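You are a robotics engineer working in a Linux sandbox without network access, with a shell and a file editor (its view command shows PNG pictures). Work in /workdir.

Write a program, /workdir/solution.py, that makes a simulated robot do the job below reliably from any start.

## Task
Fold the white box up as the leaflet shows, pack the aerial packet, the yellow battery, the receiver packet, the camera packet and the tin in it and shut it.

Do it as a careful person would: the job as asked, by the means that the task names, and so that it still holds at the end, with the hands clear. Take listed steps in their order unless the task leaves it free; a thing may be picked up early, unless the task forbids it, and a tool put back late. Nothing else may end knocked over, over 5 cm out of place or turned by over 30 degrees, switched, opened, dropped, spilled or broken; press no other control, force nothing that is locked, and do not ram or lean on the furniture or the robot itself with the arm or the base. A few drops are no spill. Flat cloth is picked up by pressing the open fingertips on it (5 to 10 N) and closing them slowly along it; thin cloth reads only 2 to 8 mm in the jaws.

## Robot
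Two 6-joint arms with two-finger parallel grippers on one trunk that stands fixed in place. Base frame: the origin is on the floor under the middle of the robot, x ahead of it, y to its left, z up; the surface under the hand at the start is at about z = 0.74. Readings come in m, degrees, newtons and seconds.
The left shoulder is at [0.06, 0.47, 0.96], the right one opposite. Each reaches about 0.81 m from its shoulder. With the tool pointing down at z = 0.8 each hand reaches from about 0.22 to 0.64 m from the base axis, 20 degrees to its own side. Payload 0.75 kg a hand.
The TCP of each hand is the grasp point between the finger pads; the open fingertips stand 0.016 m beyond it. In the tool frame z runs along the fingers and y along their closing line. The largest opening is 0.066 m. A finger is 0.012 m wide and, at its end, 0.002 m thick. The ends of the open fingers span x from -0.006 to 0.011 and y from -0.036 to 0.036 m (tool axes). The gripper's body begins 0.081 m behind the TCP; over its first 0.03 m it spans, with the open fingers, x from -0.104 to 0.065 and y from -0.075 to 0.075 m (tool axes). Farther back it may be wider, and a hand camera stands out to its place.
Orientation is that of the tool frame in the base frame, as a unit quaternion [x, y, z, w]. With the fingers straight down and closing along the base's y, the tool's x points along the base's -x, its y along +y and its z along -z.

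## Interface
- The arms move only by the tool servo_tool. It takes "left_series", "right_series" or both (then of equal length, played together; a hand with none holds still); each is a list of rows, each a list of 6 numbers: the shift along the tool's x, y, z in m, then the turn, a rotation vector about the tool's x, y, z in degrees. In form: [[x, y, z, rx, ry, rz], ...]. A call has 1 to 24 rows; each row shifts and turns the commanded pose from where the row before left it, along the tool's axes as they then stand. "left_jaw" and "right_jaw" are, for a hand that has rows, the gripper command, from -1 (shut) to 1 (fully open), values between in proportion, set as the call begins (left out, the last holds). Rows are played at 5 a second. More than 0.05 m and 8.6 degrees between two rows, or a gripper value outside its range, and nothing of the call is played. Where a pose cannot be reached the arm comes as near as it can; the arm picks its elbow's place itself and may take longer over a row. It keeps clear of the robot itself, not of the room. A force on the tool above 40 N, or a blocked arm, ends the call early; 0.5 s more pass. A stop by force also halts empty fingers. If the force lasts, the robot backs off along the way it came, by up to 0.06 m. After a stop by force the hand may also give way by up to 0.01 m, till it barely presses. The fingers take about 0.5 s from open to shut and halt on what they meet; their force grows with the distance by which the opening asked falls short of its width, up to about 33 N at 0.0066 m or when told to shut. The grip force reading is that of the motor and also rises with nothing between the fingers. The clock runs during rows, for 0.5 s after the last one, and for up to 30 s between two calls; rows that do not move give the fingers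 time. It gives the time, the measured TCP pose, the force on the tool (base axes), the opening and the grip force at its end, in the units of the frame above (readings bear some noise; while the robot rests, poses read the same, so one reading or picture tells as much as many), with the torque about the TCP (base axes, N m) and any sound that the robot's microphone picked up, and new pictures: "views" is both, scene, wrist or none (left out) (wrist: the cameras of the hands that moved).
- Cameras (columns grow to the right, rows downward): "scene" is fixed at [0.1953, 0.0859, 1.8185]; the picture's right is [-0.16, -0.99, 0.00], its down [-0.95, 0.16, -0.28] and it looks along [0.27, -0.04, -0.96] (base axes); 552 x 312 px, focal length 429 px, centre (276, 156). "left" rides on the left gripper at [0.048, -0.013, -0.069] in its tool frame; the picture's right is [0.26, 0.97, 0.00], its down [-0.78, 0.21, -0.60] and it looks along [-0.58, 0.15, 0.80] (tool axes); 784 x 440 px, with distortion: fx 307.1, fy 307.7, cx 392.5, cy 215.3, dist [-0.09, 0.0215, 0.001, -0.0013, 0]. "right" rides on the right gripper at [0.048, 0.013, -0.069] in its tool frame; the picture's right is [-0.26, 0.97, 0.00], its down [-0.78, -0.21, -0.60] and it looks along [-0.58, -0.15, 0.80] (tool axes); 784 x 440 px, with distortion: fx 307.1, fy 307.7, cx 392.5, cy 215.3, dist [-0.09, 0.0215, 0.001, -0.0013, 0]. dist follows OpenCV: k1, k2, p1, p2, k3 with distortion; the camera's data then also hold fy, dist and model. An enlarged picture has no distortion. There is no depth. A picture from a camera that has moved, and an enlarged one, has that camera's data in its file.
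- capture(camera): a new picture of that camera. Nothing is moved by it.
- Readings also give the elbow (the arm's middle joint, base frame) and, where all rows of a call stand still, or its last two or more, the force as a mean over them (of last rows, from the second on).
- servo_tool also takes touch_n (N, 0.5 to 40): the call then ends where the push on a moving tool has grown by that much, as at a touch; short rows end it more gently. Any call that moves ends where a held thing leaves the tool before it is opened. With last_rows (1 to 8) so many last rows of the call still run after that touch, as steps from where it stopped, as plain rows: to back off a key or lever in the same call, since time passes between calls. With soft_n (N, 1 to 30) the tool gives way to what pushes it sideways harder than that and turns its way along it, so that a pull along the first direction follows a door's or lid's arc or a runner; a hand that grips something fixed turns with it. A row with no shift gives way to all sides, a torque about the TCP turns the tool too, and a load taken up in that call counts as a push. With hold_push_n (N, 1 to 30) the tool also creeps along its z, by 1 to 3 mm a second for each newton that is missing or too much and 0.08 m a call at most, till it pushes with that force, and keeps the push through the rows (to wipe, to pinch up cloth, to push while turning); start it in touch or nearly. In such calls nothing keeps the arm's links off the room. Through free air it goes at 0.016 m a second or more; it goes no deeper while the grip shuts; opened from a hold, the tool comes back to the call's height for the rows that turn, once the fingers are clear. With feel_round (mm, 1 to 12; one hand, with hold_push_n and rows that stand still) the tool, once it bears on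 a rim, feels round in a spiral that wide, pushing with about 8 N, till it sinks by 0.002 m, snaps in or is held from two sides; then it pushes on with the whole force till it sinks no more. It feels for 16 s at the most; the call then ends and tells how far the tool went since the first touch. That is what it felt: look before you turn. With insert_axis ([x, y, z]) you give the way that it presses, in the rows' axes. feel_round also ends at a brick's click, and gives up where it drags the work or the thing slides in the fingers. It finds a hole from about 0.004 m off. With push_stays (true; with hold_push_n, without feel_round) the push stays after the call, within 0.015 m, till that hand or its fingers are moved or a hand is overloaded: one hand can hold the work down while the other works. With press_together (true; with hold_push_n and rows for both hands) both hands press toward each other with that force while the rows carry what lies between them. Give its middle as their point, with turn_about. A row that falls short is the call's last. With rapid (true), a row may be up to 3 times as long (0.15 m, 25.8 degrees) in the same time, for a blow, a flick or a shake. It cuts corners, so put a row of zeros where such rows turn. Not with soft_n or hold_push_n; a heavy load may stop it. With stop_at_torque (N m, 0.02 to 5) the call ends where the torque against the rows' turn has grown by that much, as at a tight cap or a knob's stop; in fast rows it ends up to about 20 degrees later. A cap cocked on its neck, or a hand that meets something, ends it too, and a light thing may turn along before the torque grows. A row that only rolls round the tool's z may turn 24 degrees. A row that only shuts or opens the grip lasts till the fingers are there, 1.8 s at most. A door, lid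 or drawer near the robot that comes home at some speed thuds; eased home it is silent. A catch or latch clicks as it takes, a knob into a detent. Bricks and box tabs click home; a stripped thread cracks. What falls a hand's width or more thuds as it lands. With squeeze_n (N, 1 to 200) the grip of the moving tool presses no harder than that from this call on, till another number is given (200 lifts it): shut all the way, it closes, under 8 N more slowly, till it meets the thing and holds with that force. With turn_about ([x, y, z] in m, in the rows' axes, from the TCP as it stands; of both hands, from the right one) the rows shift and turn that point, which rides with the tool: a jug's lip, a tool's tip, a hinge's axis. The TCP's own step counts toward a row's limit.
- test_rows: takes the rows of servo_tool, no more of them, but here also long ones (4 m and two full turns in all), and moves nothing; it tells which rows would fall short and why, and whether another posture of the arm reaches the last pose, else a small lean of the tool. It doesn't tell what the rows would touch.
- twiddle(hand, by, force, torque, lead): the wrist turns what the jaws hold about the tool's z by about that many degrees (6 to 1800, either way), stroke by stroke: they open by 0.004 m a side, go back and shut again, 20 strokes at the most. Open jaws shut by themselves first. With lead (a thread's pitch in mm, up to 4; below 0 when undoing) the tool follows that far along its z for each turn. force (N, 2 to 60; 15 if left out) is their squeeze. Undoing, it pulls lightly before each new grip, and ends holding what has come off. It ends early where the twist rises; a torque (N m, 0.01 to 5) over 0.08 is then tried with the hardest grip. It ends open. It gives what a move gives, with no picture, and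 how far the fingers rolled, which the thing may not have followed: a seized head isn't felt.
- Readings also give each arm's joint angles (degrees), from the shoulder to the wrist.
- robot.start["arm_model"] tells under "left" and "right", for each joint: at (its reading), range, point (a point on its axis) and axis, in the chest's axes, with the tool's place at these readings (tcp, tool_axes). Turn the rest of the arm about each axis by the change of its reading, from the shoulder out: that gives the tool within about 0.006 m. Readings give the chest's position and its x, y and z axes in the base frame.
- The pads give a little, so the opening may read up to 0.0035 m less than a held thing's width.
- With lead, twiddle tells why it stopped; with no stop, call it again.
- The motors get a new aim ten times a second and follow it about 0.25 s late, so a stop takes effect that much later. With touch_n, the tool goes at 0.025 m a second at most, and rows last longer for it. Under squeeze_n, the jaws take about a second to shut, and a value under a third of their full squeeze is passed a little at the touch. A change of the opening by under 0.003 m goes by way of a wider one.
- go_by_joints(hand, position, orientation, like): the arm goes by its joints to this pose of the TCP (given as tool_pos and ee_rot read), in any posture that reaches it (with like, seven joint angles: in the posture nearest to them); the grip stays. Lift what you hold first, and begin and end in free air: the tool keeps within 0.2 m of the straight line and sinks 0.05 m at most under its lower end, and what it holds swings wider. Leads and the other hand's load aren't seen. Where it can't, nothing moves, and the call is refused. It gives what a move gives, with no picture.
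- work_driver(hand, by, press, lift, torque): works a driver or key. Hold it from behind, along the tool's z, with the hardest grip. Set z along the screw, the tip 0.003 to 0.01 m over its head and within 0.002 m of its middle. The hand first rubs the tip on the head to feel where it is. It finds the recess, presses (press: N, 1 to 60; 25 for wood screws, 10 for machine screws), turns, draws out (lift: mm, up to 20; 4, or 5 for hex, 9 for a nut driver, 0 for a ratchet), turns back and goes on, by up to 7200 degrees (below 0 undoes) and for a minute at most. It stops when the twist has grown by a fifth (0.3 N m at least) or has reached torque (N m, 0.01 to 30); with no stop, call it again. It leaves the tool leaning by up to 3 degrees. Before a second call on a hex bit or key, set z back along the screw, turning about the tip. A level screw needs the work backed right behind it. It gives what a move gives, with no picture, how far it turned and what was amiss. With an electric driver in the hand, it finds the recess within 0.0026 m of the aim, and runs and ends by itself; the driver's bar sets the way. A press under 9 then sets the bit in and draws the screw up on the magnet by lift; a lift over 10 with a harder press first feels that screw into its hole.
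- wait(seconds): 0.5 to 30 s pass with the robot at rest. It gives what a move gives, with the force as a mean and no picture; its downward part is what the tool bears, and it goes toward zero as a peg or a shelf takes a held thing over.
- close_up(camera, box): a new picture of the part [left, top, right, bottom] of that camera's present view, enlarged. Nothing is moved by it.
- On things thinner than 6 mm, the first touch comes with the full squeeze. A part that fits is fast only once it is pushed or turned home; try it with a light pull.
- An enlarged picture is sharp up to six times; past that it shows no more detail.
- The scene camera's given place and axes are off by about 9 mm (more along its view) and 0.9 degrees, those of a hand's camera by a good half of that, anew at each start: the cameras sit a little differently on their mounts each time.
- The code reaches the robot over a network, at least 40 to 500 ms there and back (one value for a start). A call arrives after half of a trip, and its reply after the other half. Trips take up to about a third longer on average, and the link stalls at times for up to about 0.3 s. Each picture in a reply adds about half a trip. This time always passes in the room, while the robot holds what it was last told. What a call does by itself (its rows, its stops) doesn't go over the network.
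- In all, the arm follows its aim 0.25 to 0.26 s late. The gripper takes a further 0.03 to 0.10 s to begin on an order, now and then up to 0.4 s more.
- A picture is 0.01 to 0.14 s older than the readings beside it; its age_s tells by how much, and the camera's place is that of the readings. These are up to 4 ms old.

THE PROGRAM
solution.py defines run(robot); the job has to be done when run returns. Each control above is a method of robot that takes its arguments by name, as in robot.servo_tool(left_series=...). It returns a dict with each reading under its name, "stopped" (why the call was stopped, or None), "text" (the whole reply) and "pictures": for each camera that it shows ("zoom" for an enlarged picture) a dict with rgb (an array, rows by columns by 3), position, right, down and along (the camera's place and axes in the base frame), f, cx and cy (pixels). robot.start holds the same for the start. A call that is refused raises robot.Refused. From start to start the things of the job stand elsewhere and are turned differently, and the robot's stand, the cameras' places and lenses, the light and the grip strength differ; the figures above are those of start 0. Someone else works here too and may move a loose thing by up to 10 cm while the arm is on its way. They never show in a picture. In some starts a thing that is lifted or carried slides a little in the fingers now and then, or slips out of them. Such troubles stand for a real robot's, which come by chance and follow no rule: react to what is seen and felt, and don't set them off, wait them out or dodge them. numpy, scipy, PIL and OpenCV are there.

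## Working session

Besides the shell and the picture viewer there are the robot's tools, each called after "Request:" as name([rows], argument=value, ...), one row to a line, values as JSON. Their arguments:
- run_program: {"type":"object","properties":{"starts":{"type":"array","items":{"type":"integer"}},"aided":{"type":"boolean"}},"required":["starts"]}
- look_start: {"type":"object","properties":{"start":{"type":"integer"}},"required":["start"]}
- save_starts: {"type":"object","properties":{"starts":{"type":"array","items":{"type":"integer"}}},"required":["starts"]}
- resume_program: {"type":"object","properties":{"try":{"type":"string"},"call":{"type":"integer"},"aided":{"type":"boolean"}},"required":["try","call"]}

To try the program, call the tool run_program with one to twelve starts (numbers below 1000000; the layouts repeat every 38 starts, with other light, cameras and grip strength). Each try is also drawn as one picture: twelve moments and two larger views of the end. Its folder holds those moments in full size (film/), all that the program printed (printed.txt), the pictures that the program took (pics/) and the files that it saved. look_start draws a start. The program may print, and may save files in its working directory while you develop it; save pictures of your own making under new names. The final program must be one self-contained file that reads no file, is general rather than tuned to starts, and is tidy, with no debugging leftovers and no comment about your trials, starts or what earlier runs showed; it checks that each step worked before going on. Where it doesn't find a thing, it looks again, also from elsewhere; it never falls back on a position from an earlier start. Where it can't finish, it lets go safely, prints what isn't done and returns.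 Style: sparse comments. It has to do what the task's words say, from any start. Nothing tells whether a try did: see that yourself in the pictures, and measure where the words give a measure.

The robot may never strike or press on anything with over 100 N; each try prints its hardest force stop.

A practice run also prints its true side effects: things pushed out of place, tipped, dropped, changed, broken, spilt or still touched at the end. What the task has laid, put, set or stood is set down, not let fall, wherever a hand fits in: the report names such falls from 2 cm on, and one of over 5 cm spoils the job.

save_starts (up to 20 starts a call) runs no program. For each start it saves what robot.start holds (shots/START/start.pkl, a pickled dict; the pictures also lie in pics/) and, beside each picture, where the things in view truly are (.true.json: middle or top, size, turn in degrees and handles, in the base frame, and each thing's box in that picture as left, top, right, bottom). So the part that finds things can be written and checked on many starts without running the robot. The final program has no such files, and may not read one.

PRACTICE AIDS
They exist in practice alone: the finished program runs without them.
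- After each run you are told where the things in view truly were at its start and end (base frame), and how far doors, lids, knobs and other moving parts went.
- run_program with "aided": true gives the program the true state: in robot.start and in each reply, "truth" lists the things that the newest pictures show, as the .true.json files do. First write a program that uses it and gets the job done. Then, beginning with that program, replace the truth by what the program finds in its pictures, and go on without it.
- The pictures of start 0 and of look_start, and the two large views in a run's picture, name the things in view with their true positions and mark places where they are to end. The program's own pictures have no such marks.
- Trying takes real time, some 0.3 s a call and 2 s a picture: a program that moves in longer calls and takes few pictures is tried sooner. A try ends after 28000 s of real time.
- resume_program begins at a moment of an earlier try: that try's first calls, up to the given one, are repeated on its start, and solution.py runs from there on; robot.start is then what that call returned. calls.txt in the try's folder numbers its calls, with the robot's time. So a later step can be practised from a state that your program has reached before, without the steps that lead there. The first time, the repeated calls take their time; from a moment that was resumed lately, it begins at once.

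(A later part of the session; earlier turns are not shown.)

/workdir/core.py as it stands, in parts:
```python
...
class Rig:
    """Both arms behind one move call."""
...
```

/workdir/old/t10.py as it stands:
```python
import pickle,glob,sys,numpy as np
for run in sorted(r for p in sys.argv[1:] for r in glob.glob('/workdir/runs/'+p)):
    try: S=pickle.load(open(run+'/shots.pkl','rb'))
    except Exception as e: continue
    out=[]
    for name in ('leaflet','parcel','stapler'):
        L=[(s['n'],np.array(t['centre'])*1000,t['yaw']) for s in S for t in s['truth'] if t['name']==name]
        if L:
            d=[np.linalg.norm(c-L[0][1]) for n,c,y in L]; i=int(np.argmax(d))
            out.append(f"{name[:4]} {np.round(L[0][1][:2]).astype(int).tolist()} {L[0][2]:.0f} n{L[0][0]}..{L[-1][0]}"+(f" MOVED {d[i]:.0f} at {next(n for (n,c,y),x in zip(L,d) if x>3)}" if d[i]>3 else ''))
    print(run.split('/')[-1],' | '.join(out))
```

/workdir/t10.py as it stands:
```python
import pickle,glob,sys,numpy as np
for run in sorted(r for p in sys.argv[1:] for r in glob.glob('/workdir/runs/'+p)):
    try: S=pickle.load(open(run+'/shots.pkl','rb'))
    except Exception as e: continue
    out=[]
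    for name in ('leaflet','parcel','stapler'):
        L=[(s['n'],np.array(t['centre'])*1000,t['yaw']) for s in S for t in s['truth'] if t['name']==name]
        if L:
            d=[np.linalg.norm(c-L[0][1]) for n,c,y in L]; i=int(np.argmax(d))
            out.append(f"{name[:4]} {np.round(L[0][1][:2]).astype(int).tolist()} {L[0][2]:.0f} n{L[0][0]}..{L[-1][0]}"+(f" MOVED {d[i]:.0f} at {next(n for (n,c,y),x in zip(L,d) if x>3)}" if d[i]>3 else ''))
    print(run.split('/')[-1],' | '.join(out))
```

```bash
cd /workdir
for r in runs/06[23]*; do echo -n "$r: trackfail $(grep -B1 'TRACK FAILED' $r/log.txt | grep -c close_look) near $(grep -c 'CK draw_near' $r/log.txt) left $(grep -A1 'left the tool' $r/log.txt | grep -c -E 'lower|shot') tr $(grep -c ' transfer .* True' $r/log.txt) try $(grep -c 'Trying' $r/log.txt)"; echo; done; cat mock.py | head -120; cat fold.py
```

```text
runs/062_start14: trackfail 0 near 0 left 0 tr 7 try 0
runs/062_start16: trackfail 0 near 0 left 0 tr 6 try 1
runs/062_start18: trackfail 0 near 0 left 0 tr 2 try 0
runs/062_start19: trackfail 0 near 0 left 0 tr 8 try 0
runs/062_start2: trackfail 0 near 0 left 0 tr 7 try 1
runs/062_start21: trackfail 0 near 0 left 0 tr 6 try 1
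runs/062_start22: trackfail 0 near 0 left 0 tr 8 try 4
runs/062_start23: trackfail 0 near 0 left 0 tr 6 try 0
runs/062_start25: trackfail 0 near 0 left 0 tr 6 try 1
runs/062_start26: trackfail 0 near 0 left 0 tr 10 try 0
runs/062_start35: trackfail 0 near 0 left 0 tr 10 try 0
runs/062_start5: trackfail 0 near 0 left 0 tr 7 try 8
runs/063_start15: trackfail 0 near 0 left 0 tr 8 try 1
runs/063_start17: trackfail 0 near 0 left 0 tr 8 try 0
runs/063_start18: trackfail 0 near 0 left 0 tr 7 try 2
runs/063_start22: trackfail 0 near 0 left 0 tr 8 try 0
runs/063_start27: trackfail 0 near 0 left 0 tr 10 try 0
runs/063_start28: trackfail 58 near 0 left 0 tr 13 try 10
runs/063_start29: trackfail 0 near 0 left 0 tr 7 try 0
runs/063_start32: trackfail 52 near 0 left 0 tr 14 try 12
runs/063_start34: trackfail 0 near 0 left 0 tr 9 try 0
runs/063_start36: trackfail 0 near 0 left 0 tr 9 try 2
runs/063_start37: trackfail 0 near 0 left 0 tr 8 try 0
runs/063_start4: trackfail 0 near 0 left 0 tr 7 try 1
"""dry run on a kinematic stand-in, vision bypassed: python3 mock.py START... [-v]"""
import types,sys,json,io,contextlib
import dev
from dev import *
dev.MOCK=True; CFG.update(stop=None,first=None,true_angles=False)
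class Refused(Exception): pass
LEAF={26:525}
def layout(n):
    T={}
    for c in ('left','right','scene'): T.update({t['name']:t for t in json.load(open(f'/workdir/shots/{n}/pics/000_{c}.true.json'))['things']})
    T.update(json.load(open('/workdir/extra.json')).get(str(n),{}))
    return T
class Mock:
    Refused=Refused
    def __init__(s,n):
        s.start=pickle.load(open(f'/workdir/shots/{n}/start.pkl','rb')); s.T=layout(n); s.num=n; s.seen=set()
        s.a={h:types.SimpleNamespace(pose=Arm(h,s.start).pose,q=Arm(h,s.start).q,width=0.066) for h in SIGN}; s.t=0; s.n=0; s.pics=0
    def rep(s):
        r=dict(s.start); s.n+=1; r['t']=s.t; r['stopped']=None; r['text']='t:'
        for h,a in s.a.items():
            r[h+'_tool_pos']=list(a.pose[0]); r[h+'_ee_rot']=list(Rotation.from_matrix(a.pose[1]).as_quat()); r[h+'_joint angles']=list(np.insert(a.q,2,0)); r[h+'_width']=a.width
        return r
    def chk(s,h):
        a=s.a[h]; q=inverse(h,a.pose,a.q); w=[]
        if q is None: w.append('unreachable')
        else:
            if (q<LIMITS[:,0]+2).any() or (q>LIMITS[:,1]-2).any(): w.append(f'limit {I(q)}')
            if abs(q-a.q).max()>35 and s.servo: w.append(f'singular {I(q)}')
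            if q[2]<31: w.append(f'stretched {q[2]:.0f}')
            a.q=q
        B={k:hull(k,x.pose,x.width) for k,x in s.a.items()}; c=clearance(B['left'],B['right'])
        if c<0.008: w.append(f'hands {c*1000:.0f}')
        b=B[h][:8]
        if (b[:,2]-b[:,3]).min()<TABLE+0.003: w.append('table')
        bb=B[h]; d=np.hypot(np.maximum(bb[:,0]-0.175,0),np.maximum(bb[:,2]-0.835,0))-bb[:,3]
        if d.min()<0.006: w.append(f'platform {d.min()*1000:.0f}')
        if not w: return
        where=[f'{f.name}:{f.lineno}' for f in traceback.extract_stack() if f.filename.split('/')[-1] in('fold.py','pack.py','hand.py') and f.name not in('move','press','go','<lambda>')][-3:]
        key=(tuple(where),h,tuple(x.split()[0] for x in w))
        if key not in s.seen: sys.stderr.write(f'  {s.num}: call {s.n} {h} {w} {where}\n')
        s.seen.add(key)
    def servo_tool(s,**k):
        s.servo=True; n=0
        for i in range(24):
            for h,a in s.a.items():
                rows=k.get(h+'_series') or []
                if h+'_jaw' in k:
                    a.width=0.033*(k[h+'_jaw']+1)
                    f=[f for f,_ in traceback.walk_stack(None) if f.f_code.co_name=='transfer' and 'width' in f.f_locals] if a.width<0.001 and i==0 else []
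                    if f: a.width=f[0].f_locals['width']/1000; k.pop(h+'_jaw')
                if i<len(rows):
                    n=i+1; r=np.array(rows[i]); assert np.linalg.norm(r[:3])<=0.05 and np.linalg.norm(r[3:])<=8.6
                    a.pose=(a.pose[0]+a.pose[1]@r[:3],a.pose[1]@rexp(np.radians(r[3:]))); s.chk(h)
        s.t+=.8+.2*n
        return s.rep()
    def go_by_joints(s,hand,position,orientation,like=None):
        s.servo=False; a=s.a[hand]; a.pose=(np.array(position),Rotation.from_quat(orientation).as_matrix()); a.q=inverse(hand,a.pose) if inverse(hand,a.pose) is not None else a.q; s.chk(hand); s.t+=2; return s.rep()
    def wait(s,seconds): s.t+=seconds; return s.rep()
    def capture(s,camera): s.pics+=1; return s.rep()
Arm.lag=lambda s,q,h:np.zeros(6); Arm.STIFFNESS=np.full(6,1e9); Arm.feel=lambda s,p=None:-s.load
Spy.save=lambda s,w:None
def fit(w,view,doubt=None,angles=None,guess=None,skip=()):
    a={**w.angles,**(angles or {})}
    return types.SimpleNamespace(good=True,share=1,count=100,change=np.zeros(21),cover=np.eye(21),angles=a,free=[],spread={k:1 for k in NAMES})
World.fit=fit
def scan(w,view,names,*a,**k):
    f=fit(w,view)
    for k in names[0]:
        if f.angles[k]>45 or k in('inner','rim') and f.angles['front']>45: f.angles[k]={'front':90,'rim':80,'inner':100,'flap':52,'back':88,'lid':92}.get(k,85)
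    return f
_scan=World.scan
World.scan=scan
def search(w,view):
    if M.found: return w.place.copy()
    b=M.T['white box']; return np.array([b['centre'][0]*1000,b['centre'][1]*1000,(b['yaw']+90)%180-90])
World.search=search
_fb=Bench.find_box
def fb(b,arm,mirrors=None):
    v=_fb(b,arm,[np.diag([1.,-1 if M.num in(24,30) else 1,1])]); M.found=True; return v
Bench.find_box=fb
def adj(b,v): b.world.mounts[v.side]=given_mount(v.side); b.world.clearest[v.side]=48; b.world.tints[v.side]=0
Bench.adjust_camera=adj
def foot(w,v):
    x=max([LEAF.get(M.num,590)]+[t['centre'][0]*1000+60 for k,t in M.T.items() if k in SIZES and -0.22<t['centre'][1]<0.16])
    return np.array([(x,y) for y in range(-200,120,4)],float)
World.leaflet_foot=foot
def spot(w,view):
    out={}; pose=w.camera(view)
    for k in SIZES:
        if k in w.things: t=w.things[k]
        elif k in M.T: t=Thing(k,np.array(M.T[k]['centre'])*1000,M.T[k]['yaw'],SIZES[k])
        else: print('no truth for',k); t=Thing(k,(400,450 if k in list(SIZES)[::2][:2] or 'cam' in k else -450,751),0,SIZES[k])
        if view.shows(view.project(t.corners(),pose)).all() and ((t.corners()-pose[0])@pose[1][:,2]>0).all(): out[k]=t
    return out
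World.spot_things=spot
Packer.check=lambda s:None
_latch=Roll.latch
Roll.latch=lambda s:_latch(s) or True
if __name__=='__main__':
    os.makedirs('/tmp/mock',exist_ok=True); os.chdir('/tmp/mock')
    for n in [int(a) for a in sys.argv[1:] if a.isdigit()]:
        M=Mock(n); M.found=False; buf=io.StringIO(); t0=time.time()
        with contextlib.redirect_stdout(sys.stdout if '-v' in sys.argv else buf): dev.run(M)
        print(n,'calls',M.n,'time',round(M.t),'pictures',M.pics,f'cpu {time.time()-t0:.0f}',[l[:150] for l in buf.getvalue().split('\n') if 'FAILED' in l or 'again' in l or 'no truth' in l][:4],'transfers',buf.getvalue().count('transfer'))
from hand import *

# ---------------------------------------------------------------- folding
# Creases spring back, so each one is bent well past its angle.

SIDES = {1: 'far', -1: 'near'}
ENDS = {1: 'back', -1: 'front'}


def ray(angle):
    return np.array([cos(angle), sin(angle)])


class Lever:
    """Turns a panel with the pad of an open hand on its edge. Places and forces are (outward, up) from the crease."""

    def __init__(self, bench, end, name, crease, length, along, tilt, lean=8):
        self.bench, self.arm, self.name, self.length = bench, bench.arm(end), name, length
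        self.crease, self.out = np.array([*crease, 0.0]), PANELS[name][2]
        self.along, self.tilt, self.lean = along, tilt, lean
        self.pivot, self.aimed, self.turned, self.push = np.array([-1.5, 0.5]), 0, 0, 0

    def tip(self):
        tip = self.bench.where(self.arm, -self.out) - self.crease
        return np.array([tip @ self.out, tip[2]])

    def force(self):
        force = self.bench.felt(self.arm)
        return np.array([force @ self.out, force[2]])

    def pose(self, place, load=(0, 0), lean=None):
        R = shovel(self.out, lean or self.lean, self.tilt, self.along)
        return self.bench.pose(self.crease + place[0] * self.out + place[1] * Z, R, -self.out, load=load[0] * self.out + load[1] * Z)

    def arc(self, angle, push, drive, radius=None, lean=None):
        return self.pose(self.pivot + (radius or self.length) * ray(angle), drive * ray(angle + 90) - push * ray(angle), lean)

    def go(self, path, brace=0, **options):
        self.bench.press({self.arm: path}, brace=brace * self.out, **{'step': 0.005, **options})

    def hover(self, outside, height):
        self.bench.travel(self.arm, self.pose((self.length + outside, 110)), OPEN)
        self.go(self.pose((self.length + outside, height)), step=0.03, free=True)

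    def meet(self, angle=0, outside=0):
        """Sets the pad against the edge, as low as the table allows."""
        u, z = (self.length + 4) * ray(angle)
        self.go([self.pose((u + outside, z + 8)), self.pose((u, z + 6))], step=0.012, free=True)
        height = z + 4
        for _ in range(8):
            self.go(self.pose((u, height)))
            above = self.tip()[1] - z
            if above < 0.8 or above < 2.5 and self.force()[1] > 8:
                break
            height -= np.clip(above, 1, 2)
        self.pivot[1] = np.clip(above, -1, 1.5)
        self.go(self.arc(angle, 8, -3), 4)
        self.aimed = angle + 1

    def pry(self, wanted, angle):
        """Lifts the edge by friction, pushing on it with the wanted force; False if it slipped."""
        self.push, self.turned = 8, 0
        for _ in range(20):
            self.go(self.arc(self.aimed, self.push, 1), min(0.5 * self.push, 8))
            arm = self.tip() - self.pivot
            radius = np.linalg.norm(arm)
            if radius < self.length - 7.5:
                return False
            self.turned, pushed = azimuth(arm), self.force() @ arm / radius
            if self.turned > angle:
                return True
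            self.push += np.clip(0.6 * (wanted - pushed), -3, 4)
            self.aimed += 4 * (pushed > wanted - 3 or self.turned > 3)
        return False

    def leave(self):
        u, z = self.tip()
        self.go([self.pose((u + 3, z + 2)), self.pose((self.length + 8, z + 2)), self.pose((self.length + 6, z + 14))],
                step=0.01, free=True)

    def swing(self, top, deep, lay):
        """Carries the panel on to its top angle, while the pad slides onto its face."""
        def pose(angle):
            radius = self.length - deep * np.clip((angle - 40) / 35, 0, 1)
            return self.arc(angle, self.push * np.clip((75 - angle) / 40, 0, 1), 1 + angle / 40, radius, lean(angle))

        def lean(angle):
            return np.interp(angle, [60, top], [self.lean, lay])

        self.go([pose(angle) for angle in np.linspace(self.aimed + 4, top, 18)], 4, step=0.008)
        return [self.pose((self.length - deep) * ray(angle) + [0, 3], lean=lean(angle)) for angle in np.arange(top - 15, 55, -15)]

    def bear_down(self, top, deep, lay, wanted):
        """Leans on the panel a little more at a time, till it has the wanted angle."""
        for drive in 1 + top / 40 + np.arange(1, 9):
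            self.bench.rig.wait(1.5)
            if azimuth(self.tip() - [0, CARD / 2]) + 2.4 > wanted:
                return
            self.go(self.arc(top, 0, drive, self.length - deep, lay), 4)

    def fold(self, top, push, dwell=0, deep=12, lay=25, wanted=None):
        """A first pry gives the crease a slight set, so that for the second the pad gets below the edge."""
        angles = self.bench.world.angles
        self.hover(5, 30 + self.length * sin(min(angles[self.name], 60)))
        for more in (0, 2, -2, 4, 0, -3, 2, 5):
            self.bench.look(self.arm, choices({self.name: angles[self.name] + np.arange(-8, 13, 2)}))
            angle = angles[self.name]
            if angle > 40:
                self.aimed, self.push = angle - 30, 0
                break
            self.meet(max(0, angle - 8))
            if self.pry(10 if angle > 2.5 else push + more, max(20, angle + 5)) and angle > 2.5:
                break
            angles[self.name] = max(angle, 0.55 * (self.turned - 13))
            self.leave()
        else:
            raise Trouble(f'the {self.name} did not lift')
        back = self.swing(top, deep, lay)
        if wanted:
            self.bear_down(top, deep, lay, wanted)
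        if dwell:
            self.bench.rig.wait(dwell)
        angles[self.name] = max(min(angle, top), 0.6 * (wanted or top) - 2)
        self.go(back + [self.pose((0.6 * self.length, 75)), self.pose((30, 110))], step=0.012, free=True)


def hold_floor(bench, end, y, force=22):
    bench.hold(bench.arm(end), (0, y), pointing(-80 * end, 42), force)


def hold_lid(bench, point):
    bench.hold(bench.arm(-1), point, pointing(68, 42), 24)


def fold_side(bench, s, top=141, wanted=144):
    """The side has to stay nearly upright: leaning out, it would hold its ears up against the front wall's rim."""
    bench.station(*((0, 153) if s > 0 else (153, 0)), (-70, 0))
    hold_floor(bench, 1, 22, 24)
    lever = Lever(bench, -1, SIDES[s] + ' side', (101.5 * s, -30), 48.2, Y, 35 if s > 0 else 12)
    lever.fold(top, 14, 8, wanted=wanted)
    if wanted:
        bench.world.angles.update({f'{SIDES[s]} {end} ear': -12 for end in ENDS.values()})


def fold_ear(bench, s, end, gap):
    """One pad turns the ear in; then the other pinches it against the side, which the first one backs."""
    out, arm, name = s * X, bench.arm(end), f'{SIDES[s]} {ENDS[end]} ear'
    angles, tilt = bench.world.angles, 38 if s > 0 else 20

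    def outer(x, y, z=14):
        return bench.pose([s * x, end * y, z], shovel(out, 6, tilt, -end * Y), -out)

    def inner(x, y, width=54, z=16):
        return bench.pose([s * x, end * y, z], shovel(out, 0, tilt, -end * Y), out, width)

    behind = [(101.5 - 42 * sin(angle), 78.3 + 42 * cos(angle)) for angle in np.linspace(min(angles[name], -4) - 26, 0, 4)]
    reach = max(behind)[0] + 8
    bench.station(*((0, reach) if s > 0 else (reach, 0)), (40 * end, 170 * end))
    hold_floor(bench, -end, -55 * end, 18)
    if angles[name] < 50:
        bench.travel(arm, outer(*behind[0], 100), OPEN)
        bench.move({arm: outer(*behind[0], 70)})
        bench.look(arm)
        bench.move({arm: outer(*behind[0])}, step=0.02)
        bench.press({arm: [outer(*p) for p in behind[1:] + [(80, 115), (66, 98), (61, 82)]]}, step=0.01)
        bench.move({arm: [outer(60, 95), outer(70, 125), outer(75, 150)]}, step=0.015)
        angles[name] = 55
    else:
        bench.travel(arm, inner(76, 145, z=100), OPEN)
        bench.look(arm)
    bench.move({arm: inner(76, 145)}, jaws={arm: 54}, step=0.02)
    bench.press({arm: [inner(76, 104), inner(68, 86), inner(67, 72)]}, step=0.01)
    for x, y, width in ((67, 62, 36), (75, 50, 26), (100 - gap, 50, gap), (74, 52, 26), (66, 62, 36)):
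        bench.press({arm: inner(x, y, width)}, jaws={arm: width}, step=0.004, rest=2)
    angles[name] = 88
    bench.move({arm: [inner(66, 78, 40), inner(66, 98, 40), inner(66, 105, 40, 100)]}, step=0.015)


class Roll:
    """Rolls the front wall over its ears and pinches the tabs into their slots. Places are (inward, up) from its crease."""

    def __init__(self, bench):
        self.bench, self.arm, self.load = bench, bench.arm(-1), np.zeros(2)

    def pose(self, place, lean, width=2, load=(0, 0)):
        return self.bench.pose([0, place[0] - 81.7, place[1]], shovel(-Y, lean, 0, X), -Y, max(width, 2), [0, *load])

    def tip(self):
        return self.bench.where(self.arm, -Y)[1:] + [81.7, 0]

    def step(self, leading, backing, brace=5, most=10, inward=10):
        """Brings the two fingertips to their places, pushing by up to so many newtons."""
        lean, width = azimuth(leading - backing), min(OPEN, np.linalg.norm(leading - backing))
        for _ in range(3):
            self.load = np.clip(self.load, -most, [inward, most])
            self.bench.press({self.arm: self.pose(leading, lean, width, self.load)}, brace=-brace * Y, jaws={self.arm: width})
            miss = leading - self.tip()
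            self.load += [0.9, 0.6] * miss
            if (abs(miss) < [1.5, 4]).all() or np.linalg.norm(self.arm.force) > 24:
                return

    @staticmethod
    def fingers(front, rolled, radius):
        """The places of a fingertip on the inner wall, so far from the rim, and of one that backs the front wall."""
        up = 180 - front
        leading = [0, 1.5] + 47.9 * ray(up) + 6.9 * ray(up - min(90, 0.85 * rolled))
        leading += radius * ray(up - rolled) + 1.5 * ray(up - rolled + 90)
        return leading, [0, 1.5] + np.interp(rolled, [45, 90, 135, 150], [36, 33, 25, 20]) * ray(up) + 1.8 * ray(up + 90)

    def pinch(self, height, lean, width, down=0, squeeze=200):
        opening = 1000 * self.arm.width
        self.bench.press({self.arm: self.pose((opening - 1.5, height), lean, opening, (1, -down))},
                         jaws={self.arm: width}, step=0.004, turn=3, rest=3, squeeze_n=squeeze)

    def latch(self):
        """Pinches and rocks the two walls, and strokes the inner one down with a light grip, till both tabs click."""
        rig, clicks = self.bench.rig, self.bench.rig.clicks
        for down in (8, 12, 15):
            for pinch in ((24, 0, 20), (20, 0, 0), (20, -8, 0), (20, 4, 0), (20, -8, 0), (20, 2, 0),
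                          (20, 2, 0, 0, 7), (10, 2, 0, down, 7), (10, 2, 20)):
                self.pinch(*pinch)
                if rig.clicks > clicks + 1:
                    return True
        return False

    def edge_height(self):
        R, p = panel_frame('inner', self.bench.world.angles)
        return (R @ [0, -182.7, 0] + p)[2]

    def get_under(self):
        bench, arm, angles = self.bench, self.arm, self.bench.world.angles
        lever = Lever(bench, -1, 'front', (0, -81.7), 101, X, 0)
        lever.hover(5, 30 + self.edge_height())
        for more in (0, 2, -2, 4, None):
            bench.look(arm, choices({'front': [angles['front']], 'rim': range(0, 44, 3), 'inner': [0]}))
            if self.edge_height() > 9:
                break
            if more is None:
                raise Trouble('the front wall did not lift')
            lever.meet(max(0, math.degrees(self.edge_height() / 101) - 2))
            lever.pry(13 + more, 35)
            angles['rim'] = max(angles['rim'], 0.7 * (lever.turned - 10))
            lever.leave()
        bench.move({arm: [self.pose((-125, 70), 30), self.pose((-125, 25), 45), self.pose((-118, 11), 45)]}, jaws={arm: 0}, step=0.02)
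        bench.move({arm: self.pose((-108, 7), 45)}, step=0.004)
        bench.press({arm: [self.pose((-100, 5.5), 45)] + [self.pose(78 * ray(180 - angle) + [0, 1.5], 45) for angle in (5, 20, 35, 50)]},
                    step=0.01)

    def stand_up(self):
        """Raises the front wall: by the inner wall while that is straight enough, else from behind."""
        bench, angles = self.bench, self.bench.world.angles
        front, rolled = angles['front'], angles['rim'] + angles['inner']
        if front < 35:
            self.get_under()
            rolled = 36
        else:
            bench.travel(self.arm, self.pose((-70, 130), 30), 0 if rolled < 66 else OPEN)
            bench.move({self.arm: self.pose((-60, 70), 45) if rolled < 66 else self.pose((-40, 86), 70, OPEN)})
        angles.update(front=55, rim=45, inner=max(10, rolled - 45))
        if rolled < 66:
            for leading in (76 * ray(180 - angle) + [0, 1.5] for angle in (65, 80, 92)):
                self.step(leading, leading - 56 * ray(45), 3)
        else:
            for angle, lean, width in ((front - 10, 70, 66), (65, 70, 66), (78, 70, 66), (84, 60, 58), (84, 50, 50)):
                backing = self.fingers(angle, 45, 0)[1]
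                self.step(backing + width * ray(lean), backing)
        return rolled

    def follow(self, *stages):
        for front, rolled, radius in stages:
            self.step(*self.fingers(front, rolled, radius), most=10 if rolled < 105 else 16, inward=np.interp(rolled, [70, 76, 100, 135], [3, 1, 1, 10]))
            if rolled > 100 and np.linalg.norm(self.arm.force) > 35:
                raise Trouble('the inner wall is stuck')

    def run(self):
        bench, arm = self.bench, self.arm
        bench.station(0, 0)
        hold_floor(bench, 1, 45)
        begun = self.stand_up()
        radius = 26
        if begun < 80:
            self.follow(*(stage for stage in ((84, 36, 30), (85, 50, 28), (85, 65, 27), (84, 75, 26)) if stage[1] > begun - 12))
            radius = np.clip(np.linalg.norm(self.tip() - [1, 49.4]) - 6.9, 17, 29)
        # Pressed against the sides, the front wall would jam them before the rim has pushed the ears down.
        stages = (86.5, 77), (85.5, 87), (85.5, 95), (86.5, 101), (88, 109), (89, 121), (90, 135), (90, 150)
        self.follow(*((front, rolled, np.interp(rolled, [101, 150], [radius, 33])) for front, rolled in stages if rolled > min(begun - 12, 100)))
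        if self.latch():
            bench.world.angles.update({'front': 90, 'rim': 80, 'inner': 100, 'near side': 89, 'far side': 89,
                                       'near front ear': 90, 'far front ear': 90})
            self.pinch(self.tip()[1], 0, 20)
            place, lean, width = self.tip() + [5, 0], 0, 32
        else:
            bench.world.angles.update(front=52, rim=50, inner=60)
            self.pinch(22, 0, 20)
            self.load = np.zeros(2)
            self.follow((88, 150, 30), (82, 130, 30), (66, 112, 30))
            place, lean, width = np.array([5, 72]), 40, OPEN
        bench.press({arm: self.pose(place, lean, width)}, jaws={arm: width}, rest=3)
        bench.move({arm: self.pose(place + [0, 90], lean, width)})


def fold_wing(bench, s, top=150, dwell=5):
    bench.station(*((0, 141) if s > 0 else (141, 0)), (205, 290))
    hold_lid(bench, (0, 200))
    Lever(bench, 1, SIDES[s] + ' wing', (97.1 * s, 245), 40.3, -Y, 35 if s > 0 else 12).fold(top, 15 if s > 0 else 13, dwell, deep=10)


def fold_flap(bench, top=100):
    """The flap keeps some spring: that is what holds the lid shut."""
    bench.station(0, 0)
    hold_lid(bench, (-14, 208))
    Lever(bench, 1, 'flap', (25, 282.6), 40.2, X, 5, 14).fold(top, 17, deep=10, lay=20)


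class Lid:
    """Raises and shuts the lid. Places are (y, z) in the middle plane of the box."""

    def __init__(self, bench):
        self.bench, self.rear, self.front = bench, bench.arm(1), bench.arm(-1)

    def behind(self, place, lean, width=0, load=(0, 0)):
        return self.bench.pose([0, *place], shovel(Y, lean, 0, X), -Y, width, [0, *load])

    def before(self, place, lean, width=0, load=(0, 0)):
        return self.bench.pose([0, *place], shovel(-Y, lean, 0, X), -Y, width, [0, *load])

    def lift(self):
        """The lid's crease is the weaker one, so the back wall needs a finger of its own, wedged under the lid's hinge."""
        bench, rear, angles = self.bench, self.rear, self.bench.world.angles
        bench.station(0, 0, ease=4)
        bench.hold(self.front, bench.free_spot(), pointing(-90, -20), 24)
        if angles['back'] + angles['lid'] < 20:
            lever = Lever(bench, 1, 'lid', (0, 129.6), 154.5, X, 0)
            lever.hover(36, 60 + 150 * sin(angles['lid']))
            bench.look(rear)
            lever.meet(max(0, angles['lid'] - 2), 30)
            if not lever.pry(10, 30):
                raise Trouble('the lid did not lift')
            lever.swing(70, 8, 15)
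            angles['lid'] = 22
            lever.go([lever.pose(p, lean=12) for p in (146 * ray(55), 146 * ray(40), (165, 100), (175, 160))], step=0.02, free=True)
        else:
            bench.travel(rear, self.behind((340, 170), 20))
        bench.move({rear: [self.behind((320, 120), 40), self.behind((300, 40), 57)]}, jaws={rear: 0}, step=0.02)
        bench.press({rear: [self.behind(*p) for p in (((263, 30), 57), ((252, 60), 62), ((215, 108), 65), ((168, 138), 65),
                                                      ((140, 46), 62), ((141, 30), 52), ((140, 6), 47), ((121, 7), 47))]}, step=0.015)
        for angle in (25, 45, 60):
            load = 4.5 * np.array([-sin(angle), 0.5 * cos(angle)])
            pose = self.behind(37 * ray(angle) + [81.6, 1.5], np.interp(angle, [10, 50], [47, 60]), load=load)
            bench.press({rear: pose}, brace=-0.6 * load[0] * Y)
        angles.update(back=27, lid=36)
        bench.move({rear: [self.behind((125, 18), 54), self.behind((150, 20), 54)]}, step=0.015)
        bench.let_go()

    def on_flap(self, lid, flap):
        hinge = np.array([80.6, 47.7]) + 153 * ray(90 + lid)
        return hinge + 26 * ray(90 + lid + flap) + 1.5 * ray(lid + flap)

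    def shut(self):
        """The rear hand stands the back wall up and lays the lid over; a front fingertip tucks the flap in."""
        bench, rear, front = self.bench, self.rear, self.front
        bench.travel(front, self.before((-125, 110), 50), 0)
        bench.move({front: [self.before((-105, 42), 50), self.before((-84, 42), 50)]}, step=0.02)
        if bench.where(rear)[2] > 60:
            bench.travel(rear, self.behind((330, 130), 40), 0)
            bench.move({rear: [self.behind((290, 58), 60), self.behind((220, 32), 60)]}, step=0.02)
        bench.move({rear: [self.behind((175, 30), 60), self.behind((185, 22), 72, OPEN)]}, jaws={rear: OPEN}, step=0.02)
        for place, lean, push in (((135, 18), 72, 0), ((120, 20), 73, 2), ((108, 24), 75, 4), ((96, 28), 77, 6), ((83, 31), 78, 6),
                                  ((83, 33), 55, 6), ((83, 34), 35, 6), ((87, 35), 35, 0)):
            bench.press({rear: self.behind(place, lean, OPEN, (-push, -2 * (lean < 50))),
                         front: self.before((-84, 42), 50, load=(0.8 * push, 0))}, turn=4)
        bench.move({front: [self.before((-125, 44), 50), self.before((-120, 130), 63, 36), self.before(self.on_flap(56, 52), 63, 36)]},
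                   jaws={front: 36}, step=0.02)
        for place, push, lean in ((self.on_flap(69, 52), 0, 35), (self.on_flap(69, 72), 3, 35), (self.on_flap(70, 88), 6, 34),
                                  (self.on_flap(71, 97), 8, 33), ((-66, 70), 11, 32), ((-66, 62), 11, 28), ((-66, 55), 11, 24)):
            bench.press({front: self.before(place, 63, 36, (push, -1 - 2 * (push > 10))),
                         rear: self.behind((85, 35), lean, OPEN, (-0.7 * push, -2))}, step=0.004, turn=4)
        bench.press({front: self.before((-74, 57), 63, 36), rear: self.behind((87, 34), 23, OPEN, (0, -4))}, step=0.004)
        bench.move({front: [self.before((-95, 70), 60, 36), self.before((-100, 110), 40)]}, step=0.015)
        bench.press({front: [self.before((-55, 95), 40), self.before((-55, 56), 40, load=(0, -4)), self.before((-55, 51), 40, load=(0, -10))]},
                    jaws={front: 0})
        bench.world.angles.update(back=88, lid=92, flap=88)
        bench.move({rear: [self.behind((95, 45), 19, OPEN), self.behind((100, 110), 19, OPEN)]}, step=0.015)
        bench.move({front: [self.before((-55, 58), 40), self.before((-55, 120), 40)]}, step=0.01)
        bench.park(rear)
```

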